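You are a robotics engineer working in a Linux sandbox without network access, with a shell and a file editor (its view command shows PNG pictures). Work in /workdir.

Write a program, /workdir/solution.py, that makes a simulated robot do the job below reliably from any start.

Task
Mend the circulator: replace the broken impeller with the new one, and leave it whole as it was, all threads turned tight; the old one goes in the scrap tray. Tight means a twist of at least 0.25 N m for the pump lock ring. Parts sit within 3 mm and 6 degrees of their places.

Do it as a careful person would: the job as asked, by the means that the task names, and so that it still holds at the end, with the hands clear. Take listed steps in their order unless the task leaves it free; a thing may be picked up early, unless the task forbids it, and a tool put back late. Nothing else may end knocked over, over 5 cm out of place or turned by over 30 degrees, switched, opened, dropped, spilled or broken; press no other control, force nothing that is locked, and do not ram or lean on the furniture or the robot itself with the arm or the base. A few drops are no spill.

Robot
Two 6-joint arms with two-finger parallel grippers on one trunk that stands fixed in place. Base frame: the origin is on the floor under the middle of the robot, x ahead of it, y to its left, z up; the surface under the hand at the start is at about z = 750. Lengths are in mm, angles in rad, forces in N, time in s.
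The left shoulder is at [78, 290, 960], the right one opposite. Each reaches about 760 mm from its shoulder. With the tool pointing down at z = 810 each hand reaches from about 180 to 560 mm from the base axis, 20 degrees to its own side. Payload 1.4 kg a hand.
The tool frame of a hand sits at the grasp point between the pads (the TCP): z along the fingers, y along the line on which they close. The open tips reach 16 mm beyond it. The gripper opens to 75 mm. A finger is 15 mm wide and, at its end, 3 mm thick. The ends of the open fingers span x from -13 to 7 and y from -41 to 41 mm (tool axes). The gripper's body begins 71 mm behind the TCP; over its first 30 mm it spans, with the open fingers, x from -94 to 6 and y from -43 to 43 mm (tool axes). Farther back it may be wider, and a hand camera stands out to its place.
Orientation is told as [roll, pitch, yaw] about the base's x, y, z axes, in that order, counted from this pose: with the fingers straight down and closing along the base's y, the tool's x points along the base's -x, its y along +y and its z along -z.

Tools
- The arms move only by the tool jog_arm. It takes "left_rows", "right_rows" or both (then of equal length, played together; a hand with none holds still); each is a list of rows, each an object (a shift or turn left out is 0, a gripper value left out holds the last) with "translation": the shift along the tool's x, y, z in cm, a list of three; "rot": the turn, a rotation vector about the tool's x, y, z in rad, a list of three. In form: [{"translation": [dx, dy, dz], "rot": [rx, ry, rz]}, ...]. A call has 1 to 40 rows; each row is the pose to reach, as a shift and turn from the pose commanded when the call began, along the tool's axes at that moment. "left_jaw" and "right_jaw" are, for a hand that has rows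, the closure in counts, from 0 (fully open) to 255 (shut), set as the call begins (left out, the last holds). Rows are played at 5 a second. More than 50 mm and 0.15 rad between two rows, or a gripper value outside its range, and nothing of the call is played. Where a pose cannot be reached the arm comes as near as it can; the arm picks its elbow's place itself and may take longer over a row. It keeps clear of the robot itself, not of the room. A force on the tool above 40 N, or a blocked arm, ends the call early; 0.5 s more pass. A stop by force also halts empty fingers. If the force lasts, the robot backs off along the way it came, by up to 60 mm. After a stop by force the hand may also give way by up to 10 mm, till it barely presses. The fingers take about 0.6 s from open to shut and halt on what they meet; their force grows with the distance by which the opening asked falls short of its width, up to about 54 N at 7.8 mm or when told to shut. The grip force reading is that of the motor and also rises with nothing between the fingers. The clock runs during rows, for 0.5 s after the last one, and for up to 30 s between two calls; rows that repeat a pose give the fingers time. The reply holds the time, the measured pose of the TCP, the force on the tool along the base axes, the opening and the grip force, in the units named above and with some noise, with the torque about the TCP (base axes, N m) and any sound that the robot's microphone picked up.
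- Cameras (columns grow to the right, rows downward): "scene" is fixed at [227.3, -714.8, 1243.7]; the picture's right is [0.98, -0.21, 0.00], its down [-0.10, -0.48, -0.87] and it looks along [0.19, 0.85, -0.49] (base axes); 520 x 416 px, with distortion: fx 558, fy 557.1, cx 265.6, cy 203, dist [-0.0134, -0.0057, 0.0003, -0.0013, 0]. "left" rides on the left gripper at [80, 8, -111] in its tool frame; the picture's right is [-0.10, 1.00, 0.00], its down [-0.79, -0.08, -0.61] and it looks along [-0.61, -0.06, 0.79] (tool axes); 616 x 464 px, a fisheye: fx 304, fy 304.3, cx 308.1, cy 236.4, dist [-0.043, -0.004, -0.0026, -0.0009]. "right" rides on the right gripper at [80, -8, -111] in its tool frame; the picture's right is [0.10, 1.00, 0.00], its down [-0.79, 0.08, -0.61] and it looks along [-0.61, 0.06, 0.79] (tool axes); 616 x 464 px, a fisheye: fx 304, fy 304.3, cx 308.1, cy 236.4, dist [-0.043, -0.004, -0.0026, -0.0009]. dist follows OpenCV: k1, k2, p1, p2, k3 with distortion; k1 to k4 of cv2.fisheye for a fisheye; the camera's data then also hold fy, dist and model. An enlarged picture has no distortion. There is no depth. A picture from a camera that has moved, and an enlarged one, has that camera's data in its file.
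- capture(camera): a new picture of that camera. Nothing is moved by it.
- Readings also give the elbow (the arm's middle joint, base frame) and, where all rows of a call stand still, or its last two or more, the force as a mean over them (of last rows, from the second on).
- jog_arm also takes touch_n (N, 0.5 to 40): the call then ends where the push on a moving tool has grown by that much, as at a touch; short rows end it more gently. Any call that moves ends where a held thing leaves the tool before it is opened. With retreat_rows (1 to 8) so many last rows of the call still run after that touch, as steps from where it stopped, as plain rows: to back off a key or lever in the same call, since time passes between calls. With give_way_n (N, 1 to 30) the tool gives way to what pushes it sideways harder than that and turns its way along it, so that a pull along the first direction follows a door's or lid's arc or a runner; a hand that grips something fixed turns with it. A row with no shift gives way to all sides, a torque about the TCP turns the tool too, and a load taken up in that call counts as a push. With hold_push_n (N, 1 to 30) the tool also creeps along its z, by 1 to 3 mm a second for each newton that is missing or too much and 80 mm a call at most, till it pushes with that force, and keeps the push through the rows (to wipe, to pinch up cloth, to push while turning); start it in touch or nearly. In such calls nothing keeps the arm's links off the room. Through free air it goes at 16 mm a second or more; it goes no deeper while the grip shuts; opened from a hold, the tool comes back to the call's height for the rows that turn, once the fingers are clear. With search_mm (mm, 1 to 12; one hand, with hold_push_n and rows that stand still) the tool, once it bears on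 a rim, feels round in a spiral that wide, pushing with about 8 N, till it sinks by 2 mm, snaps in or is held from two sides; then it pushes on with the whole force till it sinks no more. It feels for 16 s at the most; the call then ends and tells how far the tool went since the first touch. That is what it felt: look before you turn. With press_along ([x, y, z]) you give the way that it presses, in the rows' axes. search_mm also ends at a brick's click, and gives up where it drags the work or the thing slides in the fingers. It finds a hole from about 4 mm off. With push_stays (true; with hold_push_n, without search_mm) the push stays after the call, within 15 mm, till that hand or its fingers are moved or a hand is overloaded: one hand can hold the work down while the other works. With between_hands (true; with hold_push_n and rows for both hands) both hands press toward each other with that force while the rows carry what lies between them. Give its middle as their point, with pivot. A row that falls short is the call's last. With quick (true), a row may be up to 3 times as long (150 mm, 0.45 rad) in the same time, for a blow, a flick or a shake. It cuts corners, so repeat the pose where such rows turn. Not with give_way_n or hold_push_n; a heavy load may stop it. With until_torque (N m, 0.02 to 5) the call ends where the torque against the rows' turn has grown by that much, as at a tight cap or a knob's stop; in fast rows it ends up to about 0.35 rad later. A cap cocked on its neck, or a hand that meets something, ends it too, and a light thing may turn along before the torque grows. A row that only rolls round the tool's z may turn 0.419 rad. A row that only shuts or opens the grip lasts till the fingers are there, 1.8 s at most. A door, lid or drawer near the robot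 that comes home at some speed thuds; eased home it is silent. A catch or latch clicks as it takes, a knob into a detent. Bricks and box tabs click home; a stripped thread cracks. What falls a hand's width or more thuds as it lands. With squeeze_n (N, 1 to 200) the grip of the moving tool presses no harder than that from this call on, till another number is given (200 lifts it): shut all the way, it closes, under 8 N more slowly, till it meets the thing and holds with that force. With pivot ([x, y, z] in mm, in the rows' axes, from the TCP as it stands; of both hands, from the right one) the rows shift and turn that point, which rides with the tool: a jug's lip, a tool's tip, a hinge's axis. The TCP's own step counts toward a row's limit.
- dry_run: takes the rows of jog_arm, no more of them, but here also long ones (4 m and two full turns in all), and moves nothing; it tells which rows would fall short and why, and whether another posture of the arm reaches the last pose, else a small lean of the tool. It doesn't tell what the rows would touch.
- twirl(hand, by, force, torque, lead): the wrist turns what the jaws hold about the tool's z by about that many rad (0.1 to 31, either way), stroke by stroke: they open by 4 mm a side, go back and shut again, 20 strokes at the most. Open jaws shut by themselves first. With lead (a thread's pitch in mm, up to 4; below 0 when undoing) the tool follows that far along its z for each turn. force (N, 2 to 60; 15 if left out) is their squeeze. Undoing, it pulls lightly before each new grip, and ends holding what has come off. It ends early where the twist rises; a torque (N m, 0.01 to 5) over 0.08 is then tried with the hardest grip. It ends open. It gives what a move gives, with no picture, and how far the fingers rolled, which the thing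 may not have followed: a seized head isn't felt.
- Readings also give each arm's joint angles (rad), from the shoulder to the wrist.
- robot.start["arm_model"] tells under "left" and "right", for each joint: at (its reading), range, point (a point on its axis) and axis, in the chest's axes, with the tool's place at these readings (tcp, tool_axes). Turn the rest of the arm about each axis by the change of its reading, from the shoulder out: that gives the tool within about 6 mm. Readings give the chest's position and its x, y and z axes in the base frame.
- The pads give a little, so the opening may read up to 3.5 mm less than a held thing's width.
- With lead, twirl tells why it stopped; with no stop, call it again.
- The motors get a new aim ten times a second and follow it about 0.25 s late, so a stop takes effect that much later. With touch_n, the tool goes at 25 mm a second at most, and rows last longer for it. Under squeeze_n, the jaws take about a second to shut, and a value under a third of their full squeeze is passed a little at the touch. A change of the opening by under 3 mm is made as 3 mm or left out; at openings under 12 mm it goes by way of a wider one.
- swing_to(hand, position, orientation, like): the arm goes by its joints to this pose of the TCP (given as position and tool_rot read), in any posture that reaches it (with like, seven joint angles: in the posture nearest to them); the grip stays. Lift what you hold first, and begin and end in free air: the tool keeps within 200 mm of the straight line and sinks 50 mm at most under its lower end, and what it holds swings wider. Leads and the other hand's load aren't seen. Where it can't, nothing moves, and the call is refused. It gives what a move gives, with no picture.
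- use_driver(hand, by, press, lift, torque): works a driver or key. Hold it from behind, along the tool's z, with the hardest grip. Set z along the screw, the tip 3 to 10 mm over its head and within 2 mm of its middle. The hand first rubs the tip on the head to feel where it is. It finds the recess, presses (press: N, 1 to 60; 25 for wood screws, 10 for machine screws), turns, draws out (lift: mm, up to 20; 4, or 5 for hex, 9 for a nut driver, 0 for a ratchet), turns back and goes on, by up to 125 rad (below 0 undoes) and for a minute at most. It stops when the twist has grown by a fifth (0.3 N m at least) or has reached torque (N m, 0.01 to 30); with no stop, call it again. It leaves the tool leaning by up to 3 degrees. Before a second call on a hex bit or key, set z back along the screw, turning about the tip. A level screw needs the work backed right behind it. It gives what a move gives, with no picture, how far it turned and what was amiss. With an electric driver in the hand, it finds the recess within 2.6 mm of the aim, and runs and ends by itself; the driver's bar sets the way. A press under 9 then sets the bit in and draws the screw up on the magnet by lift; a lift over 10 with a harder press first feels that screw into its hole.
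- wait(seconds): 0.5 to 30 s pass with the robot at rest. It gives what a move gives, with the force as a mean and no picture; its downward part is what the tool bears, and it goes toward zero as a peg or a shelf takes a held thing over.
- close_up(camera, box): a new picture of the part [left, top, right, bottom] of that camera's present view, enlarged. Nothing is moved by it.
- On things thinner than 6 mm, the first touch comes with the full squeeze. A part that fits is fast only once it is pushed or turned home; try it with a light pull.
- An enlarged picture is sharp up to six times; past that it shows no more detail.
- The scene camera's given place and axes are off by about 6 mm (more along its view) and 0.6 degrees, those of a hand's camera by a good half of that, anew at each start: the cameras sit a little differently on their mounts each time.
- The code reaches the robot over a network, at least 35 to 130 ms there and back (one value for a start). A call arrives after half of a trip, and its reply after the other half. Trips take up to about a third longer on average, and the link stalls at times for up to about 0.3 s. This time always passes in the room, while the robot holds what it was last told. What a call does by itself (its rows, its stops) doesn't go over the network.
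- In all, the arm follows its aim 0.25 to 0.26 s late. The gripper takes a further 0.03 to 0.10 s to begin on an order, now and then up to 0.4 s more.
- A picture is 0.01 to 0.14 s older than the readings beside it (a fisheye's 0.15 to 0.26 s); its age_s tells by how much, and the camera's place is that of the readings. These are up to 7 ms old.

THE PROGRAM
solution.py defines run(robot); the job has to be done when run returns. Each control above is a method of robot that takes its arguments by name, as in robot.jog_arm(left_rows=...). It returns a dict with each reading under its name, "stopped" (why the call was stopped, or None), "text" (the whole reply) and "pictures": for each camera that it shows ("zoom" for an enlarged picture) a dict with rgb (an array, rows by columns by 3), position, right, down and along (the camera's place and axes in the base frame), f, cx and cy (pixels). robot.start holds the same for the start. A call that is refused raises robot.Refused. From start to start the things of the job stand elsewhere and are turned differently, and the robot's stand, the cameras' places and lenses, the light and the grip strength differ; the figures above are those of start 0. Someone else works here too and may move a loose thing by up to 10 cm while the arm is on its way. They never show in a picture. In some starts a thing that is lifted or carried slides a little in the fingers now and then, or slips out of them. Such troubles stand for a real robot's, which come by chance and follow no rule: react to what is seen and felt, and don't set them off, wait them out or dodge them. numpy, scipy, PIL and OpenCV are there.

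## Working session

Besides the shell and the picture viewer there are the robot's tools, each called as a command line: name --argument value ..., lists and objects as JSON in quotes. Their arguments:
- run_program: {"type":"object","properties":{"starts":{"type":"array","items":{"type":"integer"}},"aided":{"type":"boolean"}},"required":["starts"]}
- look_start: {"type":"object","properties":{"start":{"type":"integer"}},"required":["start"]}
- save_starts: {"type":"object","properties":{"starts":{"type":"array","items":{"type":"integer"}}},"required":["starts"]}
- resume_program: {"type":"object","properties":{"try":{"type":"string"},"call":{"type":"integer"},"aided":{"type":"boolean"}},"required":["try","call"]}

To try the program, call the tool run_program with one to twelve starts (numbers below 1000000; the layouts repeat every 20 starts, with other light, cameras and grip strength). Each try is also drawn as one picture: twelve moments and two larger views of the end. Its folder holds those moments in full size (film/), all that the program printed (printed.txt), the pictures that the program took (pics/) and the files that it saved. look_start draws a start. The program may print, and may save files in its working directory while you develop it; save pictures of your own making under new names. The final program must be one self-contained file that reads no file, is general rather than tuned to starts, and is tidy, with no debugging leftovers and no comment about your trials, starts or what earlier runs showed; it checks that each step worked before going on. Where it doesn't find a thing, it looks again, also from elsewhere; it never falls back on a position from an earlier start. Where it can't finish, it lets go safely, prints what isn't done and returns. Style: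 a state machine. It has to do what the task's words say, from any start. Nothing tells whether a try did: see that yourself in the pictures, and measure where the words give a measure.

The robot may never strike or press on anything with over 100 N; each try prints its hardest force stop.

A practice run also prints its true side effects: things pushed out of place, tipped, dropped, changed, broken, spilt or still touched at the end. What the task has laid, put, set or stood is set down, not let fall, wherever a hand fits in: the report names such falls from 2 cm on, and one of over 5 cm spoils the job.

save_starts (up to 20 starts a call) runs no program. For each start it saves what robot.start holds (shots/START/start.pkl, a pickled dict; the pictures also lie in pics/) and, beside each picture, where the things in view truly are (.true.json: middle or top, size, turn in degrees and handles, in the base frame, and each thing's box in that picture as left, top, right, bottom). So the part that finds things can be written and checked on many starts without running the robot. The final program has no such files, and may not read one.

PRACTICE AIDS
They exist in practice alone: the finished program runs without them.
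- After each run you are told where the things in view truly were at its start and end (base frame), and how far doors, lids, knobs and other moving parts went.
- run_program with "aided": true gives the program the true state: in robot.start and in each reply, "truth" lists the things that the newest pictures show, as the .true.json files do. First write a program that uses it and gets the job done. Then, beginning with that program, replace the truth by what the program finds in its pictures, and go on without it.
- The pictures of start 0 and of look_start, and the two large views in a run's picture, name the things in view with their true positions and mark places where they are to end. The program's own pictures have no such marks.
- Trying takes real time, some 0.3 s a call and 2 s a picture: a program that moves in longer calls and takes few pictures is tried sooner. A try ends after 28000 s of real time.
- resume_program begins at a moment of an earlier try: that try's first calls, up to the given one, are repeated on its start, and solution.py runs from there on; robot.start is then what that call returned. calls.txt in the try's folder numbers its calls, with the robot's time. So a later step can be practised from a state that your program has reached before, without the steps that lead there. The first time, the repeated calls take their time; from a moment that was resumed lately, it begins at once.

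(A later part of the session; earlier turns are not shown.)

```bash
cd /workdir; for s in 5 15 0 2 9 1 13 7; do echo "-- $s"; grep "placed" runs/017_start$s/log.txt; grep "  fit" runs/017_start$s/log.txt | awk '{printf "%s:%s ", substr($4,1,1),$(NF-1)}'; echo; paste <(grep SAMPLE runs/017_start$s/log.txt | sed 's/ z \[.*//; s/SAMPLE//') <(grep "look lock" runs/017_start$s/log.txt | tail -7 | sed 's/.*from pump//; s/in tool.*//'); done
```

```text
-- 5
   pump placed [467.41  56.58 750.  ] [ -0.     0.   -81.38]
   pump placed [460.27  38.83 750.  ] [ -0.     0.   -81.14]
   pump placed [468.16  26.95 750.  ] [  0.    0.  -80.5]
   pump placed [456.97  36.47 750.  ] [  0.     0.   -81.41]
p:0.9 s:0.86 n:0.73 p:0.89 p:0.21 p:0.86 l:0.93 p:0.72 l:0.99 p:0.85 l:0.9 p:0.84 l:0.91 p:0.98 l:0.91 p:0.93 l:0.95 p:0.94 l:0.93 p:0.85 l:0.95 p:0.94 l:0.97 p:0.84 l:0.92 
    left 0.4 -0.9 [-45.79  -5.78   3.48] [ 0.4  -4.46  4.96] pad [-29.72  -3.67   4.09]	 [-0.13  0.08 70.38] tilt [-0.57  0.45] 
    left 0.4 -0.7 [-44.4   -5.77   4.23] [ 0.69 -4.07  5.31] pad [-29.66  -2.15   5.08]	 [-0.19  0.26 70.97] tilt [-0.25  0.13] 
    left 0.4 -0.5 [-44.44  -6.26   3.68] [ 0.5  -4.22  5.18] pad [-29.74  -3.03   4.91]	 [-0.11  0.09 70.68] tilt [-0.43  0.13] 
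    left 0.4 -0.3 [-44.71  -7.42   3.9 ] [ 0.55 -4.24  5.1 ] pad [-30.34  -3.63   5.49]	 [-0.15  0.04 70.64] tilt [-0.34  0.1 ] 
    left 0.4 -0.1 [-50.65  -1.33   1.52] [-1.09 -5.68  4.35] pad [-32.26  -2.75   4.28]	 [-0.74  0.83 69.32] tilt [-1.72  1.39] 
    left 0.4 -0.5 [-45.64  -8.25   3.86] [ 0.52 -4.29  4.91] pad [-30.89  -5.05   5.08]	 [-0.12  0.06 70.65] tilt [-0.44  0.21] 
    left 0.4 -0.9 [-46.47  -6.33   3.35] [ 0.42 -4.42  4.96] pad [-30.43  -3.95   4.13]	 [-0.16  0.12 70.41] tilt [-0.51  0.43] 
-- 15
   pump placed [338.49 -14.01 750.  ] [  0.     0.   -94.88]
p:0.93 s:0.89 n:0.6 p:0.91 n:0.53 p:0.99 l:0.93 p:0.99 l:0.9 p:0.98 l:0.89 p:0.92 l:0.94 p:0.99 l:0.94 p:0.99 l:0.97 p:1.0 l:0.97 p:0.97 l:0.95 p:0.98 l:0.89 
    left 0.2 -1.3 [11.72  2.14 -4.88] [ 4.86  0.77 -1.5 ] pad [ 9.22 17.57 -5.08]	 [-0.11  0.14 70.54] tilt [0.19 0.52] 
    left 0.2 -0.72 [11.69  0.74 -4.35] [ 4.88  0.97 -1.59] pad [ 8.48 16.37 -4.66]	 [-0.06 -0.   70.58] tilt [-0.12  0.02] 
    left 0.2 -0.15 [11.73  0.14 -4.64] [ 4.71  0.94 -1.73] pad [ 8.55 15.18 -5.14]	 [-0.07  0.07 70.45] tilt [-0.09 -0.04] 
    left 0.2 0.43 [11.07 -2.5  -3.9 ] [ 5.08  0.64 -1.78] pad [ 8.71 13.68 -4.76]	 [-0.25 -0.33 70.26] tilt [-0.37 -0.31] 
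    left 0.2 1.0 [14.21 -1.1  -3.1 ] [ 4.68  0.93 -2.  ] pad [10.83 13.78 -4.06]	 [ 0.01 -0.27 70.61] tilt [0.  0.1] 
    left 0.2 -0.15 [13.34  1.55 -5.04] [ 4.72  0.97 -1.49] pad [10.1  16.6  -5.52]	 [-0.05  0.11 70.43] tilt [-0.08  0.02] 
    left 0.2 -1.3 [12.96  2.98 -4.46] [ 4.85  0.76 -1.32] pad [10.53 18.33 -4.56]	 [-0.07  0.13 70.51] tilt [0.04 0.44] 
-- 0
   pump placed [456.51 -26.34 750.  ] [  0.    -0.   -94.35]
p:0.94 s:0.9 n:0.65 p:0.7 p:0.97 l:0.94 p:0.74 l:0.91 p:0.73 l:0.93 p:0.96 l:0.96 p:0.91 l:0.95 p:0.99 l:0.93 p:0.96 l:0.93 p:0.88 l:0.95 p:0.77 l:0.92 
    right 0.3 -0.7 [ 6.68 -6.01 -0.41] [-0.59 -0.48  0.06] pad [ 8.19 -7.85 -0.28]	 [-0.3   0.2  70.57] tilt [ 0.01 -0.07] 
    right 0.3 -0.2 [ 5.41 -5.8  -0.83] [-0.68 -0.58  0.19] pad [ 7.26 -7.91 -0.72]	 [-0.08 -0.14 70.28] tilt [-0.04 -0.2 ] 
    right 0.3 0.3 [ 3.71 -7.64 -0.81] [-0.49 -1.26  0.31] pad [ 7.66 -9.14 -0.59]	 [-0.39 -0.36 70.21] tilt [-0.55 -0.33] 
    right 0.3 0.8 [ 6.92 -5.75 -0.01] [-1.07 -0.76  0.25] pad [ 9.29 -9.1  -0.1 ]	 [ 0.2   0.02 70.71] tilt [-0.05  0.12] 
    right 0.3 1.3 [ 5.81 -5.97 -0.01] [-0.84 -1.34  0.18] pad [10.02 -8.62 -0.11]	 [-0.18 -0.09 70.47] tilt [-0.22  0.12] 
    right 0.3 0.3 [  4.44 -10.23  -1.42] [-0.11 -1.27  0.1 ] pad [  8.43 -10.57  -1.23]	 [-0.37 -0.32 70.23] tilt [-0.53 -0.51] 
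    right 0.3 -0.7 [ 7.38 -6.92 -0.63] [-0.54 -0.48  0.01] pad [ 8.9  -8.63 -0.51]	 [-0.33  0.18 70.57] tilt [ 0.13 -0.15] 
-- 2
   pump placed [454.99 -13.67 750.  ] [  0.    -0.   -98.99]
p:0.95 s:0.87 n:0.76 p:0.82 p:0.36 p:0.85 l:0.93 p:0.83 l:0.93 p:0.82 l:0.94 p:0.93 l:0.95 p:0.86 l:0.95 p:0.99 l:0.91 p:0.99 l:0.93 p:0.86 l:0.94 p:0.79 l:0.95 
    right 0.3 -0.7 [11.23 -9.37 -3.67] [-0.15  3.67 -0.39] pad [-0.41 -9.95 -4.58]	 [ 0.15 -0.26 70.65] tilt [-0.11 -0.16] 
    right 0.3 -0.2 [ 9.61 -8.11 -4.3 ] [-0.61  3.37  0.06] pad [ -1.01 -10.02  -5.37]	 [ 0.11 -0.17 70.41] tilt [-0.16 -0.2 ] 
    right 0.3 0.3 [ 7.03 -9.73 -5.56] [-0.49  2.57  0.34] pad [ -1.12 -11.17  -6.41]	 [-0.34 -0.34 70.46] tilt [-0.68 -0.37] 
    right 0.3 0.8 [10.13 -8.33 -3.98] [-0.73  2.84  0.27] pad [  1.1  -10.58  -4.77]	 [ 0.18 -0.13 70.66] tilt [-0.04 -0.15] 
    right 0.3 1.3 [ 8.58 -8.37 -3.84] [-0.52  2.24  0.09] pad [  1.48 -10.01  -4.34]	 [-0.27  0.07 70.41] tilt [-0.39  0.02] 
    right 0.3 0.3 [  8.64 -11.41  -4.36] [-0.36  2.55  0.05] pad [  0.59 -12.55  -5.  ]	 [-0.38 -0.35 70.47] tilt [-0.62 -0.3 ] 
    right 0.3 -0.7 [11.52 -9.16 -3.74] [-0.38  3.61 -0.61] pad [  0.07 -10.52  -4.57]	 [ 0.09 -0.1  70.58] tilt [-0.08  0.04] 
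-- 9
   pump placed [482.6  -63.93 750.  ] [ -0.    -0.   -77.46]
p:0.94 s:0.89 n:0.69 p:0.46 p:0.3 p:0.92 p:0.89 l:0.94 p:0.8 l:0.94 p:0.84 l:0.96 p:0.91 l:0.92 p:0.91 l:0.94 p:0.87 l:0.92 p:0.99 l:0.93 p:0.91 l:0.96 p:0.82 l:0.92 
    right 0.3 -0.8 [-1.43 -2.35 -2.9 ] [-2.15 -0.8  -0.51] pad [ 1.02 -9.25 -2.48]	 [-1.39 -0.51 68.88] tilt [-2.05  1.05] 
    right 0.3 -0.28 [ 6.74 -6.57 -0.93] [-1.37  1.03  0.18] pad [  3.51 -10.86  -1.1 ]	 [ 0.06 -0.07 70.62] tilt [ 0.04 -0.12] 
    right 0.3 0.25 [ 5.45 -7.4  -1.89] [-1.47  0.44  0.13] pad [  4.04 -12.02  -2.16]	 [ 0.03 -0.15 70.44] tilt [-0.2  -0.07] 
    right 0.3 0.78 [ 5.13 -9.69 -1.01] [-1.12 -0.21  0.09] pad [  5.78 -13.2   -1.19]	 [-0.16 -0.23 70.38] tilt [-0.31 -0.24] 
    right 0.3 1.3 [ 7.83 -8.75 -0.41] [-1.16 -0.1   0.05] pad [  8.14 -12.43  -0.68]	 [ 0.31 -0.09 70.63] tilt [0.06 0.09] 
    right 0.3 0.25 [ 6.75 -9.67 -0.55] [-1.28  0.4  -0.03] pad [  5.49 -13.73  -0.69]	 [-0.03 -0.17 70.54] tilt [-0.12 -0.11] 
    right 0.3 -0.8 [ 0.78 -3.67 -2.42] [-2.07 -0.52 -0.68] pad [  2.34 -10.34  -2.07]	 [-1.25 -0.45 69.15] tilt [-1.59  1.09] 
-- 1
   pump placed [489.36 102.02 750.  ] [  0.     0.   -85.09]
p:0.86 s:0.88 n:0.68 p:0.82 p:0.9 l:0.93 p:0.92 l:0.89 p:0.88 l:0.86 p:0.89 l:0.89 p:0.93 l:0.94 p:0.93 l:0.93 p:0.99 l:0.91 p:0.91 l:0.94 p:0.92 l:0.85 
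    left 0.2 -1.3 [ 15.28 -11.13  -0.12] [ 0.41  1.55 -0.19] pad [10.39 -9.81 -0.02]	 [-0.03  0.05 70.18] tilt [0.31 0.23] 
    left 0.2 -0.68 [ 11.67 -11.85  -0.16] [ 0.    0.85 -0.28] pad [  9.   -11.84  -0.12]	 [-0.36 -0.11 69.91] tilt [-0.61 -0.35] 
    left 0.2 -0.05 [ 11.84 -11.39  -0.14] [-0.54  0.67 -0.54] pad [  9.72 -13.09  -0.13]	 [-0.31  0.18 69.97] tilt [0.06 0.04] 
    left 0.2 0.57 [ 11.17 -15.39   0.67] [ 0.2   0.08 -0.42] pad [ 10.91 -14.71   0.67]	 [-0.29 -0.42 70.09] tilt [-0.28 -0.19] 
    left 0.2 1.2 [ 12.7  -14.41   1.08] [ 0.08  0.05 -0.37] pad [ 12.51 -14.15   1.07]	 [-0.15  0.07 70.39] tilt [-0.07 -0.23] 
    left 0.2 -0.05 [ 11.93 -10.17  -1.69] [-0.19  0.23 -0.01] pad [ 11.19 -10.78  -1.65]	 [-0.33  0.2  69.89] tilt [-0.07  0.14] 
    left 0.2 -1.3 [ 15.58 -10.05   0.15] [ 0.38  1.52 -0.05] pad [10.78 -8.83  0.23]	 [ 0.05  0.11 70.11] tilt [0.04 0.01] 
-- 13
   pump placed [437.26  47.02 750.  ] [ -0.     0.   -92.44]
   pump placed [447.93  34.84 750.  ] [  0.     0.   -90.97]
   pump placed [437.98  48.91 750.  ] [  0.    -0.   -92.13]
   pump placed [446.26  37.35 750.  ] [  0.     0.   -91.23]
p:0.97 s:0.87 n:0.67 p:0.86 p:0.97 l:0.95 p:0.86 l:0.83 p:0.86 l:0.85 p:0.96 l:0.9 p:0.8 l:0.98 p:0.99 l:0.96 p:0.97 l:0.93 p:0.78 l:0.96 p:0.86 l:0.84 
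    left 0.3 -1.3 [-11.56   1.57   1.57] [ 0.95 -4.02  1.1 ] pad [1.4  4.52 1.19]	 [-0.19  0.16 70.57] tilt [0.2  0.68] 
    left 0.3 -0.78 [-12.88   1.08   1.83] [ 1.12 -3.95  1.19] pad [-0.16  4.57  1.46]	 [-0.46  0.04 70.69] tilt [-0.   0.5] 
    left 0.3 -0.25 [-12.88   1.08  -1.88] [-2.04 -5.91  1.31] pad [ 6.07 -5.19 -0.62]	 [-1.23  1.73 68.56] tilt [-2.29  2.96] 
    left 0.3 0.28 [-12.88   1.08   1.09] [ 1.15 -3.63  1.19] pad [-1.41  4.85  1.54]	 [-0.28 -0.11 70.26] tilt [-0.17 -0.07] 
    left 0.3 0.8 [-12.23   0.55   0.97] [ 0.92 -3.38  1.  ] pad [-1.62  3.5   1.18]	 [-0.02  0.16 70.27] tilt [-0.3  -0.12] 
    left 0.3 -0.25 [-12.23   0.55  -0.74] [-1.53 -5.4   1.09] pad [ 4.98 -4.13  0.23]	 [-0.94  1.5  68.9 ] tilt [-1.85  2.41] 
    left 0.3 -1.3 [-4.   -9.52  1.92] [ 0.98 -4.01  2.07] pad [ 9.13 -6.46  1.61]	 [-0.14  0.11 70.48] tilt [0.12 0.7 ] 
-- 7
   pump placed [394.63  97.12 750.  ] [  0.    -0.   -96.55]
p:0.95 s:0.87 n:0.72 p:0.95 p:0.97 l:0.93 p:0.9 l:0.85 p:0.89 l:0.88 p:0.86 l:0.93 p:1.0 l:0.95 p:0.95 l:0.97 p:1.0 l:0.94 p:0.99 l:0.93 p:0.92 l:0.87 
    left 0.2 -1.3 [ 2.2  -4.19  3.17] [ 0.82 -2.15  0.6 ] pad [ 8.97 -1.65  3.  ]	 [-0.03  0.01 70.28] tilt [-0.01  0.71] 
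    left 0.2 -0.65 [-1.62 -5.45  1.19] [ 0.6  -2.3   0.28] pad [ 5.64 -3.59  0.82]	 [-0.53  0.16 70.4 ] tilt [-0.13  0.25] 
    left 0.2 0.0 [-1.22 -6.66  2.02] [ 0.83 -2.48  0.46] pad [ 6.65 -4.1   1.6 ]	 [-0.25 -0.03 70.24] tilt [-0.14 -0.15] 
    left 0.2 0.65 [-2.5  -9.51  1.88] [ 1.08 -2.72  0.28] pad [ 6.15 -6.14  1.31]	 [-0.31 -0.11 70.04] tilt [-0.41 -0.14] 
    left 0.2 1.3 [ 0.16 -8.56  1.72] [ 0.86 -2.55  0.1 ] pad [ 8.24 -5.84  1.42]	 [-0.1  -0.02 70.43] tilt [-0.08  0.12] 
    left 0.2 0.0 [-0.4  -5.96  1.99] [ 0.87 -2.33  0.62] pad [ 6.97 -3.33  1.5 ]	 [-0.12  0.   70.16] tilt [-0.06 -0.15] 
    left 0.2 -1.3 [ 1.68 -3.95  1.67] [ 0.92 -2.14  0.74] pad [ 8.39 -1.1   1.58]	 [-0.05  0.06 70.31] tilt [0.06 0.56] 
```

```bash
cd /workdir; ls; ls dev; wc -l dev/*.py; cat dev/build.py dev/lib.py dev/p0_dev.py dev/p1_geometry.py dev/p2_solids.py
```

```text
dev
log.txt
pics
runs
shots
solution.py
start0
base.py
build.py
bundle.py
e1.py
e2.py
e3.py
e4.py
fit0.py
geo.py
hand0.py
hand1.py
lib.py
mont.py
p0_dev.py
p1_geometry.py
p2_solids.py
p3_view.py
p4_models.py
p5_hand.py
p6_bench.py
p7_planner.py
p8_job.py
resume.py
util.py
x0.py
x1.py
x2.py
x3.py
x4.py
x5.py
x6.py
   41 dev/base.py
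    9 dev/build.py
   31 dev/bundle.py
   19 dev/e1.py
   19 dev/e2.py
   10 dev/e3.py
   13 dev/e4.py
   59 dev/fit0.py
  103 dev/geo.py
   47 dev/hand0.py
   48 dev/hand1.py
    6 dev/lib.py
   11 dev/mont.py
   49 dev/p0_dev.py
   87 dev/p1_geometry.py
  139 dev/p2_solids.py
  144 dev/p3_view.py
  100 dev/p4_models.py
  139 dev/p5_hand.py
  187 dev/p6_bench.py
   72 dev/p7_planner.py
  378 dev/p8_job.py
   28 dev/resume.py
   37 dev/util.py
   64 dev/x0.py
   70 dev/x1.py
   26 dev/x2.py
   25 dev/x3.py
    9 dev/x4.py
   13 dev/x5.py
   10 dev/x6.py
 1993 total
import sys,glob,re
# usage: build.py [final] [extra files]
final='final' in sys.argv
files=sorted(glob.glob('/workdir/dev/p[1-9]_*.py'))
if not final: files=['/workdir/dev/p0_dev.py']+files+[a for a in sys.argv[1:] if a.endswith('.py')]
text='\n\n\n'.join(open(f).read().strip('\n') for f in files)+'\n'
if final: text=''.join(l for l in text.splitlines(True) if not l.rstrip().endswith('# dev'))
open('/workdir/solution.py','w').write(text)
compile(text,'solution.py','exec');print(len(text.splitlines()),'lines')
import sys,os,glob
_here='/workdir/dev/'
def parts(upto=9):
    return [f for f in sorted(glob.glob(_here+'p[0-9]_*.py')) if int(os.path.basename(f)[1])<=upto]
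for _f in parts(int(os.environ.get('UPTO',9))): exec(compile(open(_f).read(),_f,'exec'))
exec(open(_here+'util.py').read())
import numpy as np, pickle
np.set_printoptions(precision=2, suppress=True, linewidth=200)
DEV = dict(calls=0, truth={}, fits=[], verbose=True, log=None)
def dev_print(*a):
    if DEV['log'] is None: DEV['log'] = open('log.txt', 'w')
    print(*a, file=DEV['log'], flush=True)
def dev(*a):
    dev_print('  ', *[round(float(x), 2) if isinstance(x, (float, np.floating)) else x for x in a])
def dev_call(hand, target, options):
    DEV['calls'] += 1
    r = hand.reply
    extra = [l[:200] for l in r['text'].split('\n') if not l.startswith(('left_', 'right_', 'chest', 't:')) and 'joints allow' not in l and l.strip()]
    opts = {k: v for k, v in options.items() if not k.endswith('rows')}
    if DEV['verbose'] or extra:
        dev_print('      #%d t%.0f' % (DEV['calls'], r['t']), hand.side[0], len(options[hand.side + '_rows']), opts or '', 'at', hand.pose[:3, 3].round(1), 'miss', (hand.pose[:3, 3] - target[:3, 3]).round(1),
          np.degrees(rotvec(hand.pose[:3, :3] @ target[:3, :3].T)).round(1), 'F', hand.sense('wrist_force'), 'T', hand.sense('torque'), 'gap', hand.gap, 'lee %.2f' % hand.leeway(hand.pose), *extra)
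def dev_truth(r):
    DEV['calls'] += 1
    for t in r.get('truth', []): DEV['truth'][t['name']] = t
def dev_show():
    if DEV['truth']: dev_print('      truth', [(n.split()[-2 if 'impeller' in n else -1], t['centre'], t['yaw'], t['tilt']) for n, t in DEV['truth'].items() if n.startswith(('pump', 'new', 'broken', 'circulator m', 'scrap t'))])
def dev_fit(view, thing, fit):
    DEV['n'] = DEV.get('n', 0) + 1
    if not hasattr(view, 'over'): view.over = view.rgb.astype(np.uint8).copy(); view.no = DEV['n']; view.k = 0
    view.k += 1
    if fit is None or not hasattr(fit, 'debug'):
        dev('fit', DEV['n'], thing.name, 'none'); share = 0
    else:
        rows, now, normals, miss, matched, weight = fit.debug; share = fit.share
        for p, k in zip(now, matched): cv2.circle(view.over, tuple(int(round(x)) for x in p), 0 if view.fisheye else 1, (0, 255, 0) if k else (255, 0, 255), -1)
        dev('fit', DEV['n'], '(%03d)' % view.no, thing.name, fit.share, fit.count)
    cv2.putText(view.over, '%d %s %.2f' % (DEV['n'], thing.name, share), (3, 18 * view.k), 0, .55, (255, 0, 0), 2)
    if DEV.get('save', True): cv2.imwrite('fit_%03d.jpg' % view.no, view.over[..., ::-1])
def dev_snap(b, hands):
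    return dict(tight=b.tight, calls=DEV['calls'], poses=[t.pose for t in b.things], fitted=[p.name for p in b.fitted],
        hands=[dict({k: v for k, v in vars(h).items() if k not in ('robot', 'lens', 'reply', 'held')}, held=h.held and h.held.name,
                    reply={k: v for k, v in h.reply.items() if k.startswith(h.side) or k == 't'}) for h in hands])
def dev_load(d, b, hands):
    named = {t.name: t for t in b.things}; b.tight = d['tight']; b.fitted = [named[n] for n in d['fitted']]
    for t, p in zip(b.things, d['poses']): t.pose = p
    for h, e in zip(hands, d['hands']): vars(h).update(e); h.held = named.get(e['held'])
    return named
def dev_view(b, hand, view, thing, guesses):
    if DEV.get('save', True):
        with open('looks.pkl', 'ab') as f: pickle.dump(dict(dev_snap(b, [hand]), thing=thing.name, spot=len(guesses) > 3, truth=dict(DEV['truth'])), f)
def dev_state(job, state):
    dev_print('==', state.name, job.part and job.part.name, 'call', DEV['calls'], 't%.0f' % max(h.reply['t'] for h in job.hands))
    d = dict(dev_snap(job.bench, job.hands), state=state.name, part=job.part and job.part.name, hand=job.hand.side, lean=job.lean, bare=np.packbits(job.bench.bare))
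    with open('states.pkl', 'ab') as f: pickle.dump(d, f)
"""Replaces the circulator's impeller.

The arms' readings are only good to some millimetres and degrees, so every grasp and every
insertion is aimed by fitting outlines of the known parts to pictures from the hand's camera.
Lengths are in mm and angles in rad; a pose is a 4 x 4 matrix.
"""
from collections import Counter
from dataclasses import dataclass
from enum import Enum
from operator import itemgetter

import cv2
import numpy as np
from scipy.spatial.transform import Rotation

UP = np.array([0.0, 0.0, 1.0])
TOOL_DOWN = np.diag([-1.0, 1.0, -1.0])
first = itemgetter(0)


# ---------------------------------------------------------------- geometry

def rotation(vector):
    return cv2.Rodrigues(np.asarray(vector, float))[0]


def rotvec(matrix):
    return Rotation.from_matrix(matrix).as_rotvec()


def frame(position=(0, 0, 0), axes=None):
    pose = np.eye(4)
    pose[:3, 3] = position
    if axes is not None:
        pose[:3, :3] = axes
    return pose


def rigid(pose):
    """The pose without the rounding errors that its axes have gathered."""
    return frame(pose[:3, 3], rotation(rotvec(pose[:3, :3])))


def inverse(pose):
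    return frame(-pose[:3, :3].T @ pose[:3, 3], pose[:3, :3].T)


def apply(pose, points):
    return np.asarray(points, float) @ pose[:3, :3].T + pose[:3, 3]


def norm(vector):
    return np.linalg.norm(vector, axis=-1)


def unit(vector):
    vector = np.asarray(vector, float)
    return vector / np.maximum(norm(vector), 1e-9)[..., None]


def wrap(angle):
    return (angle + np.pi) % (2 * np.pi) - np.pi


def angle_between(a, b):
    return np.arctan2(norm(np.cross(a, b)), np.dot(a, b))


def aligning(a, b):
    """The smallest rotation that takes direction a to direction b."""
    return rotation(unit(np.cross(a, b)) * angle_between(a, b))


def turned(pose, turn, point):
    """The pose after a rotation about a point."""
    return frame(point - turn @ point, turn) @ pose


def raised(pose, height):
    return frame(height * UP) @ pose


def tool_axes(yaw, lean=0.0):
    """Fingers down, leaning away from the camera's side about the line on which they close."""
    return rotation([0, 0, yaw]) @ rotation([0, -lean, 0]) @ TOOL_DOWN


# ---------------------------------------------------------------- solids and their outlines

LIGHT, DARK, BLUE, RED, YELLOW, ANY = range(6)


def marks(points, tangents, outwards, colour, play=0.2):
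    """Outline points as rows: place, tangent, the side on which the colour ends, colour, how far off it may be."""
    columns = [np.broadcast_to(part, points.shape) for part in (points, tangents, outwards)]
    return np.column_stack(columns + [np.full((len(points), 2), (colour, play))])


def segment(start, end, outward, colour, spacing=2.0, play=0.2):
    start, end = np.asarray(start, float), np.asarray(end, float)
    count = max(1, int(norm(end - start) / spacing))
    share = (np.arange(count)[:, None] + 0.5) / count
    return marks(start + share * (end - start), unit(end - start), outward, colour, play)


def span_within(start, way, low, high):
    """The part of the rays start + t * way that lies between two bounds."""
    way = np.where(np.abs(way) < 1e-9, 1e-9, way)
    first, second = (low - start) / way, (high - start) / way
    return np.minimum(first, second), np.maximum(first, second)


@dataclass
class Box:
    """play is how far off its lower and its upper edges may be."""
    low: tuple
    high: tuple
    colour: int = None
    bevel: float = 0.0
    play: tuple = (0.3, 0.3)

    def outline(self, eye):
        bounds = np.array([np.add(self.low, self.bevel), np.subtract(self.high, self.bevel)])
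        axes, rows = np.eye(3), []
        for along in range(3):
            u, v = (along + 1) % 3, (along + 2) % 3
            for i, j in ((0, 0), (0, 1), (1, 0), (1, 1)):
                start, end = bounds.copy()
                start[u] = end[u] = bounds[i, u]
                start[v] = end[v] = bounds[j, v]
                faces = np.array([(2 * i - 1) * axes[u], (2 * j - 1) * axes[v]])
                if np.prod(faces @ (eye - start)) < 0 and end[along] - start[along] > 2:
                    outward = unit(np.cross(axes[along], eye - start))
                    outward *= np.sign(outward @ faces.sum(0))
                    rows.append(segment(start + self.bevel * outward, end + self.bevel * outward,
                                        outward, self.colour, play=self.play[int(start[2] > bounds[0, 2])]))
        return np.vstack(rows)

    def hides(self, points, eye):
        inset = 0.2 + 0.4 * self.bevel
        enter, leave = span_within(points, eye - points, np.add(self.low, inset), np.subtract(self.high, inset))
        return np.maximum(enter.max(1), 0) < np.minimum(leave.min(1), 1)


@dataclass
class Tube:
    """A hollow or solid cylinder about z; walls are those that are drawn: 1 outer, -1 inner."""
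    inner: float
    outer: float
    bottom: float
    top: float
    colour: int = None
    walls: tuple = (1,)
    creases: bool = False

    def outline(self, eye):
        rows = []
        for side in self.walls:
            radius = self.outer if side > 0 else self.inner
            angles = np.linspace(0, 2 * np.pi, int(3 * radius) + 20, endpoint=False)
            radial = np.column_stack([np.cos(angles), np.sin(angles), 0 * angles])
            for height, end in ((self.top, 1), (self.bottom, -1)):
                points = radius * radial + height * UP
                wall_seen = side * ((eye - points) * radial).sum(1) > 0
                end_seen = end * (eye[2] - height) > 0
                rim = marks(points, np.cross(UP, radial), side * radial + end * UP, self.colour)
                rows.append(rim[wall_seen != end_seen])
                if self.creases and end_seen:
                    rim[:, 9] = ANY
                    rows.append(rim[wall_seen])
        if 1 in self.walls and norm(eye[:2]) > self.outer and self.top - self.bottom > 4:
            for side in (1, -1):
                angle = np.arctan2(eye[1], eye[0]) + side * np.arccos(self.outer / norm(eye[:2]))
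                foot = self.outer * np.array([np.cos(angle), np.sin(angle), 0])
                rows.append(segment(foot + self.bottom * UP, foot + self.top * UP, foot, self.colour))
        return np.vstack(rows)

    def hides(self, points, eye):
        way = eye - points
        enter, leave = span_within(points[:, 2], way[:, 2], self.bottom + 0.1, self.top - 0.1)
        enter, leave = np.maximum(enter, 0), np.minimum(leave, 1)
        closest = -(points[:, :2] * way[:, :2]).sum(1) / np.maximum((way[:, :2] ** 2).sum(1), 1e-9)
        shares = np.stack([enter, leave, np.clip(closest, enter, leave)])
        radii = norm(points[:, :2] + shares[..., None] * way[:, :2])
        return (enter < leave) & (radii[2] < self.outer - 0.1) & (radii[:2].max(0) > self.inner + 0.1)


@dataclass
class Wedge:
    """A convex solid: the points p with normals @ p <= offsets."""
    normals: np.ndarray
    offsets: np.ndarray
    colour: int = None

    def hides(self, points, eye):
        enter, leave = span_within(points @ self.normals.T, (eye - points) @ self.normals.T, -1e6, self.offsets)
        return np.maximum(enter.max(1), 0) < np.minimum(leave.min(1), 1)


@dataclass
class Lines:
    """Marks that lie on a surface and hide nothing."""
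    rows: np.ndarray
    colour: int = ANY

    def outline(self, eye):
        return self.rows

    def hides(self, points, eye):
        return np.zeros(len(points), bool)


def hidden(points, groups):
    """Which points, in the camera's frame, lie behind the groups, each a list of solids with its pose."""
    behind = np.zeros(len(points), bool)
    for solids, pose in groups:
        local, eye = apply(inverse(pose), points), inverse(pose)[:3, 3]
        behind |= np.any([solid.hides(local, eye) for solid in solids], axis=0)
    return behind


def visible_outline(solids, pose, others):
    """The outline of solids at a pose in the camera's frame, less what they or the others hide."""
    eye = inverse(pose)[:3, 3]
    rows = np.vstack([solid.outline(eye) for solid in solids if solid.colour is not None])
    return rows[~hidden(apply(pose, rows[:, :3]), [(solids, pose), *others])]
```

```bash
cd /workdir; cat dev/p3_view.py dev/p4_models.py dev/p5_hand.py
```

```text
# ---------------------------------------------------------------- pictures

TABLE = 750.0
CELL = 4.0
GRID = np.moveaxis(np.mgrid[140:680:CELL, -420:460:CELL, 0:1], 0, -1)[:, :, 0]


@dataclass
class Fit:
    """A pose with the share and the number of outline points that the picture bears out."""
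    pose: np.ndarray
    share: float
    count: int


class View:
    """One picture with its camera model. Poses given to its methods are in the camera's frame."""

    def __init__(self, picture):
        self.rgb = picture['rgb'].astype(np.float32)
        axes = np.stack([picture['right'], picture['down'], picture['along']], 1)
        self.pose = frame(picture['position'], Rotation.from_matrix(axes).as_matrix())
        self.focal = np.array([picture['f'], picture.get('fy', picture['f'])])
        self.centre = np.array([picture['cx'], picture['cy']])
        self.size = np.array(self.rgb.shape[1::-1])
        self.fisheye = picture.get('model') == 'fisheye'
        self.dist = np.array(picture.get('dist', [0]), float)
        self.slopes = {}

    def project(self, points):
        points = np.asarray(points, float)
        if self.fisheye:
            radius = np.maximum(norm(points[..., :2]), 1e-9)
            angle = np.minimum(np.arctan2(radius, points[..., 2]), 1.5)
            bent = angle * np.polyval(np.r_[self.dist[::-1], 1], angle ** 2)
            plane = points[..., :2] * (bent / radius)[..., None]
        else:
            plane = points[..., :2] / np.maximum(points[..., 2:], 1e-3)
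        return plane * self.focal + self.centre

    def shows(self, pixels, margin=3):
        inside = ((pixels > margin) & (pixels < self.size - 1 - margin)).all(-1)
        return inside & (norm((pixels - self.centre) / self.focal) < 0.97) if self.fisheye else inside

    @staticmethod
    def sample(image, pixels):
        pixels = pixels.astype(np.float32)
        return cv2.remap(image, pixels[..., 0], pixels[..., 1], cv2.INTER_LINEAR, borderMode=cv2.BORDER_REPLICATE)

    @staticmethod
    def channels(rgb):
        """How much of each outline colour there is, scaled so that 1 is a clear difference."""
        red, green, blue = np.moveaxis(rgb, -1, 0)
        level = (red + green + blue) / 3 + 15
        light = 5 * np.log(level)
        return np.stack([light, -light, 5 * (blue - red) / level, 5 * (red - green) / level,
                         12 * (green - blue) / level, 3 * light], -1)

    def trace(self, rows, pose):
        """Pixels of the outline points that lie in the picture, with their outward normals."""
        rows = rows[self.shows(self.project(apply(pose, rows[:, :3])))]
        pixels = self.project(apply(pose, rows[:, :3]))
        along, outward = (self.project(apply(pose, rows[:, :3] + 0.05 * rows[:, k:k + 3])) - pixels for k in (3, 6))
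        normals = unit(along[:, ::-1] * [1, -1])
        return rows, pixels, normals * np.sign((normals * outward).sum(1))[:, None]

    def from_above(self, camera, height):
        """The colours on the grid at this height, and which of its cells are in the picture."""
        pixels = self.project(apply(inverse(camera), GRID + height * UP))
        return self.channels(self.sample(cv2.GaussianBlur(self.rgb, (0, 0), 1.2), pixels)), self.shows(pixels)

    def agreement(self, rows, pixels, normals, blur):
        """Mean support, from 0 to 1, of the picture for outline points at these pixels."""
        if blur not in self.slopes:
            smooth = self.channels(cv2.GaussianBlur(self.rgb, (0, 0), blur))
            self.slopes[blur] = np.stack(np.gradient(smooth, axis=(1, 0)), -1) * 2.5 * blur
        column, row = np.moveaxis(np.clip(np.round(pixels), 0, self.size - 1).astype(int), -1, 0)
        colours = rows[:, 9].astype(int)
        slope = self.slopes[blur][row, column, colours]
        drop = -(slope * normals).sum(-1)
        drop = np.where(colours == ANY, np.abs(drop), np.maximum(drop, 0))
        return ((drop / np.hypot(norm(slope), 0.6)) ** 3).mean(-1)

    def shifted(self, solids, pose, others, reach):
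        """Slides the outline across the line of sight by up to reach and returns the best score and pose."""
        rows, pixels, normals = self.trace(visible_outline(solids, pose, others), pose)
        if len(rows) < 20:
            return 0.0, pose
        middle = apply(pose, rows[:, :3].mean(0))
        across = unit(np.cross(np.eye(3)[:2], middle))
        gain = (self.project(middle + 0.1 * across) - self.project(middle)).T / 0.1
        span = reach * norm(gain).max()
        step = max(1.5, np.round(span / 16))
        steps = np.arange(-(span // step) - 1, span // step + 2) * step
        shifts = np.stack(np.meshgrid(steps, steps), -1).reshape(-1, 1, 2)
        pick = slice(None, None, max(1, len(rows) // 120))
        scores = self.agreement(rows[pick], pixels[pick] + shifts, normals[pick], step)
        moved = middle + np.linalg.solve(gain, shifts[scores.argmax(), 0]) @ across
        return scores.max(), frame(unit(moved) * norm(middle) - middle) @ pose

    def edges(self, rows, pixels, normals, reach):
        """Offsets along the normals at which edges of the right colour lie, and their strengths."""
        offsets = np.arange(-reach - 2, reach + 2.1, 0.5)
        strips = self.sample(cv2.GaussianBlur(self.rgb, (0, 0), 0.8), pixels[:, None] + offsets[:, None] * normals[:, None])
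        colours = rows[:, 9].astype(int)
        values = self.channels(strips)[np.arange(len(rows)), :, colours]
        drop = values[:, :-8] - values[:, 8:]
        drop = np.where(colours[:, None] == ANY, np.abs(drop), drop)
        steep = norm(strips[:, 5:-1] - strips[:, 1:-5])
        before, here, after = steep[:, :-2], steep[:, 1:-1], steep[:, 2:]
        peak = (here >= before) & (here > after) & (drop > 0.5)
        fine = 0.25 * (before - after) / np.minimum(before - 2 * here + after, -1e-6)
        return offsets[4:-4] + np.where(peak, fine, 0), peak * np.tanh(drop / 2)

    def fit(self, solids, pose, others, slack, reach=8):
        """Refines a pose on the picture's edges; slack is how far (mm, rad) the guess may be off."""
        guess, scale = pose, np.repeat(slack, 3)
        sharpness = 0.7 if self.fisheye else 1.0
        for width in np.geomspace(reach, 2 * sharpness, 5):
            rows, pixels, normals = self.trace(visible_outline(solids, pose, others), pose)
            if len(rows) < 20:
                return Fit(guess, 0.0, 0)
            tolerance = np.hypot(sharpness, rows[:, 10] * self.focal[0] / norm(apply(pose, rows[:, :3])))
            offsets, strength = self.edges(rows, pixels, normals, np.ceil(1.5 * max(width, tolerance.max())))
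            for sigma in np.geomspace(width, width / 3, 4):
                sigma = np.maximum(sigma, 0.7 * tolerance)
                now = self.project(apply(pose, rows[:, :3]))
                misses = offsets - ((now - pixels) * normals).sum(1)[:, None]
                support = strength * np.exp(-0.5 * (misses / sigma[:, None]) ** 2)
                best = np.arange(len(rows)), support.argmax(1)
                miss, weight = misses[best], 0.3 * support[best] / np.maximum(sigma / 2, tolerance / 2) ** 2
                probes = [pose @ frame(step[:3], rotation(step[3:])) for step in np.diag(scale) * 1e-4]
                jacobian = np.stack([((self.project(apply(probe, rows[:, :3])) - now) * normals).sum(1) / 1e-4
                                     for probe in probes], 1)
                back = inverse(pose) @ guess
                information = jacobian.T @ (weight[:, None] * jacobian) + np.eye(6)
                pull = np.r_[back[:3, 3], cv2.Rodrigues(back[:3, :3])[0][:, 0]] / scale
                step = scale * np.linalg.solve(information, jacobian.T @ (weight * miss) + pull)
                pose = pose @ frame(step[:3], rotation(step[3:]))
        matched = (np.abs(miss) < tolerance) & (weight > 0)
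        fit = Fit(rigid(pose), matched.mean(), matched.sum()); fit.debug = (rows, now, normals, miss, matched, weight); return fit  # dev
        return Fit(rigid(pose), matched.mean(), matched.sum())


# ---------------------------------------------------------------- the things

PITCH = 2.5 / (2 * np.pi)
PAD = np.array([-1.0, 0.0, 10.0])


def label_lines(half_width, near, far, height):
    long_sides = [segment((-half_width, y, height), (half_width, y, height), (0, side, 0), LIGHT)
                  for y, side in ((near, -1), (far, 1))]
    ends = [segment((side * half_width, near, height), (side * half_width, far, height), (side, 0, 0), LIGHT, 0.7)
            for side in (-1, 1)]
    return Lines(np.vstack(long_sides + ends))


def finger_lines(gap):
    """The outline of the fingers as the hand's camera sees it, in the tool's frame."""
    edges = [((5, 0, 15.7), (-5.7, 0, 15.85), (0, 0, 1), 0.7), ((-5.7, 0, 15.85), (-18.6, 0, 1.7), (-1, 0, 1), 1),
             ((5, 0.4, 15.55), (5, 2, 15.55), (0, 0, 1), 0.3), ((6, 2.16, 14), (6, 7.2, -13.7), (0, 1, 0), 1.5),
             ((6, 7.2, -13.7), (6, 24.7, -54.5), (0, 1, 0), 3)]
    inner = np.array([0, gap / 2, 0])
    return [Lines(np.vstack([segment((start + inner) * flip, (end + inner) * flip, outward * flip, DARK, spacing)
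                             for start, end, outward, spacing in edges
                             for flip in (np.ones(3), np.array([1, -1, 1]))]))]


def gripper_solids(gap):
    normals = np.array([(0, -1, 0), (1, 0, 0), (0, 0, 1), (-0.738, 0, 0.675), (0, 1, 0.32), (0, 0, -1)])
    offsets = np.array([0.6 - gap / 2, 8, 17, 16, gap / 2 + 8.6, 75])
    return [Wedge(normals, offsets), Wedge(normals * [1, -1, 1], offsets), Box((-100, -75, -250), (12, 75, -55))]


def standing(position, axis=UP):
    return frame(position, aligning(UP, axis))


@dataclass(eq=False)
class Thing:
    """Its solids stand on the plane z = 0 of its pose, which is None until it has been seen.

    The beacon is a patch by which to spot it: its colour, its place on the thing and its radius.
    """
    name: str
    solids: list
    size: tuple
    beacon: tuple
    pose: np.ndarray = None

    def corners(self):
        return apply(self.pose, np.mgrid[-0.5:1, -0.5:1, 0:2].reshape(3, -1).T * self.size)


@dataclass(eq=False)
class Part(Thing):
    """A round part of the pump.

    seat and entry are its foot's heights over the table when it is home and when it first meets the pump;
    hold is the height over its foot at which the pads take it, width the gap that they then read.
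    """
    seat: float = 0.0
    entry: float = 0.0
    hold: float = 0.0
    width: float = 0.0
    opening: float = 0.0
    squeeze: float = 0.0

    def grasp(self, lean):
        """Its pose in the frame of a tool that holds it with this lean."""
        return frame(PAD) @ inverse(frame(self.hold * UP, tool_axes(0, lean)))


def make_pump():
    solids = [Box((-75, -55, 2.5), (75, 55, 12.1), DARK, 1, (1.2, 0.3)), label_lines(40.2, -51.6, -37.4, 12.1),
              Box((-26, -34.1, 12), (14.1, -24, 34), RED, 1.6), Box((-26, 24, 12), (14.1, 34.1, 34), RED, 1.6),
              Box((-55.2, -27, 12), (-29.3, 27, 45.8), YELLOW, 3.8), Box((-32, -25, 12), (22, 25, 36)),
              Box((20, -20, 56), (66, -2, 72)), Tube(0, 17, 36, 58), Tube(0, 25.5, 57, 62),
              Tube(21.5, 25.5, 57, 80), Tube(21.5, 26.45, 70, 77.3, DARK)]
    return Thing('pump', solids, (150, 110, 84), (YELLOW, (-42, 0, 38), 18))


def make_tray():
    return Thing('scrap tray', [Box((-69, -54, 0), (69, 54, 28), RED, 3, (2.5, 1.2))], (140, 110, 28), (RED, (0, 0, 16), 55))


def make_ring():
    solids = [Tube(27, 30, 0, 15.2, BLUE), Tube(20, 28, 13.1, 16.4, BLUE, (-1,))]
    return Part('lock ring', solids, (60, 60, 16.4), (BLUE, (0, 0, 12), 35),
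                seat=70.5, entry=83, hold=11.5, width=58.4, opening=75, squeeze=200)


def make_cover():
    solids = [Tube(10, 21, 0, 6), Tube(10, 25.9, 5.9, 8.9, ANY), Tube(10, 13.6, 8, 34),
              Tube(9.9, 12, 0, 34, LIGHT, (-1,), True)]
    return Part('cover', solids, (52, 52, 34), (DARK, (0, 0, 20), 22),
                seat=74, entry=80, hold=22, width=26, opening=50, squeeze=35)


def make_impeller(name, colour, beacon):
    solids = [Tube(0, 19.6, 0, 1.5, colour), Tube(0, 7.1, 1.5, 25.3, colour)]
    return Part(name, solids, (39, 39, 28), (beacon, (0, 0, 6), 18),
                seat=64, entry=84, hold=21, width=12.8, opening=26, squeeze=35)
# ---------------------------------------------------------------- the hands

WRIST = np.array([-44.0, 0.0, -166.5])
FULL_OPENING = 75.0


class Trouble(Exception):
    """A step did not go as it should."""


class Hand:
    """An arm with its gripper and camera. Its poses are true ones: the readings with their error taken out."""

    def __init__(self, robot, side):
        self.robot, self.side, self.reply = robot, side, robot.start
        self.offset, self.twist = np.zeros(3), np.eye(3)
        self.lens = View(robot.start['pictures'][side])
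        self.mount = self.given_mount = inverse(self.reading) @ self.lens.pose
        self.held = self.grasp = None
        self.anchored = self.calibrated = False
        chest = frame(robot.start['chest position'], np.transpose(robot.start['chest axes']))
        joints = apply(chest, robot.start['arm_model'][side]['point'])
        self.base = np.r_[joints[0, :2], joints[1, 2]]
        self.rest = self.posture(250, 330, 980, 0, 0.1)

    def posture(self, x, y, z, yaw, lean):
        """A pose given for the left hand, mirrored for the right one."""
        side = np.sign(self.base[1])
        return frame((x, side * y, z), tool_axes(side * yaw, lean))

    def sense(self, name):
        return self.reply[f'{self.side}_{name}']

    @property
    def reading(self):
        return frame(self.sense('position'), Rotation.from_euler('xyz', self.sense('tool_rot')).as_matrix() @ TOOL_DOWN)

    @property
    def pose(self):
        return self.corrected(self.reading)

    @property
    def gap(self):
        return self.sense('finger_gap')

    def holds(self):
        return abs(self.gap - self.held.width) < 4

    def corrected(self, reading):
        return frame(self.offset) @ turned(reading, self.twist, apply(reading, WRIST))

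    def uncorrected(self, pose):
        return frame(-self.offset) @ turned(pose, self.twist.T, apply(pose, WRIST))

    def learn(self, view, camera):
        """Takes camera as the true pose from which the view was taken."""
        reading, pose = view.pose @ inverse(self.given_mount), rigid(camera @ inverse(self.mount))
        self.twist = pose[:3, :3] @ reading[:3, :3].T
        self.offset = apply(pose, WRIST) - apply(reading, WRIST)
        self.anchored = True

    def camera(self, view):
        return self.corrected(view.pose @ inverse(self.given_mount)) @ self.mount

    def leeway(self, pose):
        """How far (rad) the joints are from their nearest stop with the tool at this pose."""
        reading = self.uncorrected(pose)
        wrist = apply(reading, WRIST) - self.base
        outward = unit(wrist * [1, 1, 0])
        pitch = np.arctan2(reading[:3, 2] @ outward, -reading[2, 2])
        out, up = norm(wrist[:2]) - 20 - 74 * np.sin(pitch), wrist[2] + 74 * np.cos(pitch)
        span = np.hypot(out, up)
        cosine = (span ** 2 + 252.2 ** 2 - 264 ** 2) / (2 * span * 252.2)
        if abs(cosine) >= 1:
            return -1.0
        flex = np.pi / 2 - 0.24 + np.arctan2(up, out) - np.arccos(cosine) - pitch
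        roll = angle_between(-reading[:3, 0], outward * np.cos(pitch) + UP * np.sin(pitch))
        return min(1.536 - abs(flex), 2.06 - roll, np.arccos(cosine) - 0.1)

    def jog(self, poses, gap=None, **options):
        """Plays the poses as rows and tells whether they were stopped early."""
        steps = [inverse(self.reading) @ self.uncorrected(pose) for pose in poses]
        options[self.side + '_rows'] = [
            {'translation': (step[:3, 3] / 10).tolist(), 'rot': rotvec(step[:3, :3]).tolist()} for step in steps]
        if gap is not None:
            options[self.side + '_jaw'] = int(round(255 * (1 - min(gap / FULL_OPENING, 1))))
        self.reply = self.robot.jog_arm(**options)
        dev_call(self, poses[-1], options)  # dev
        return bool(self.reply['stopped'])

    def play(self, poses, **options):
        poses = poses + poses[-1:]
        return any(self.jog(poses[row:row + 40], **options) for row in range(0, len(poses), 40))

    def move(self, *targets, stride=25.0, **options):
        """Goes along straight lines through the targets; tells whether it was stopped early."""
        poses = [self.pose]
        for target in targets:
            start = poses[-1]
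            shift, turn = target[:3, 3] - start[:3, 3], rotvec(target[:3, :3] @ start[:3, :3].T)
            count = int(max(norm(shift) / stride, norm(turn) / 0.13)) + 1
            poses += [frame(start[:3, 3] + share * shift, rotation(share * turn) @ start[:3, :3])
                      for share in np.arange(1, count + 1) / count]
        return self.play(poses[1:], **options)

    def settle(self, target, tolerance=0.7, tries=4):
        """Moves again and again until the arm's lag is made good."""
        for _ in range(tries):
            miss = inverse(self.pose) @ target
            if norm(miss[:3, 3]) < tolerance and norm(rotvec(miss[:3, :3])) < 0.015 * tolerance:
                break
            self.move(target)

    def set_gap(self, gap, squeeze=200):
        self.jog([self.pose] * 3, gap, squeeze_n=squeeze)

    def picture(self, points=None):
        """The camera's whole view, or the part of it around these points enlarged."""
        if points is None:
            reply = self.robot.capture(camera=self.side)
            dev_truth(reply)  # dev
            return View(reply['pictures'][self.side])
        pixels = self.lens.project(apply(inverse(self.pose @ self.mount), points))
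        half = np.clip(np.ptp(pixels, axis=0).max() / 2 + 12, 52, 170)
        middle = np.clip((pixels.min(0) + pixels.max(0)) / 2, half, self.lens.size - half)
        box = [int(edge) for edge in (*(middle - half), *(middle + half))]
        reply = self.robot.close_up(camera=self.side, box=box)
        dev_truth(reply)  # dev
        return View(reply['pictures']['zoom'])

    def calibrate(self, view):
        """Finds how the camera sits on the gripper from the outline of the open fingers."""
        lines = finger_lines(self.gap)
        guesses = [frame((0, 0, depth)) @ inverse(self.given_mount) for depth in range(-12, 13, 3)]
        _, guess = max((view.shifted(lines, guess, (), 14) for guess in guesses), key=first)
        fit = view.fit(lines, guess, (), (5, 0.002), 4)
        if fit.share > 0.7:
            self.mount, self.calibrated = inverse(fit.pose), True
        dev('calibrate', self.side, fit.share, (self.given_mount @ fit.pose)[:3, 3])  # dev
```

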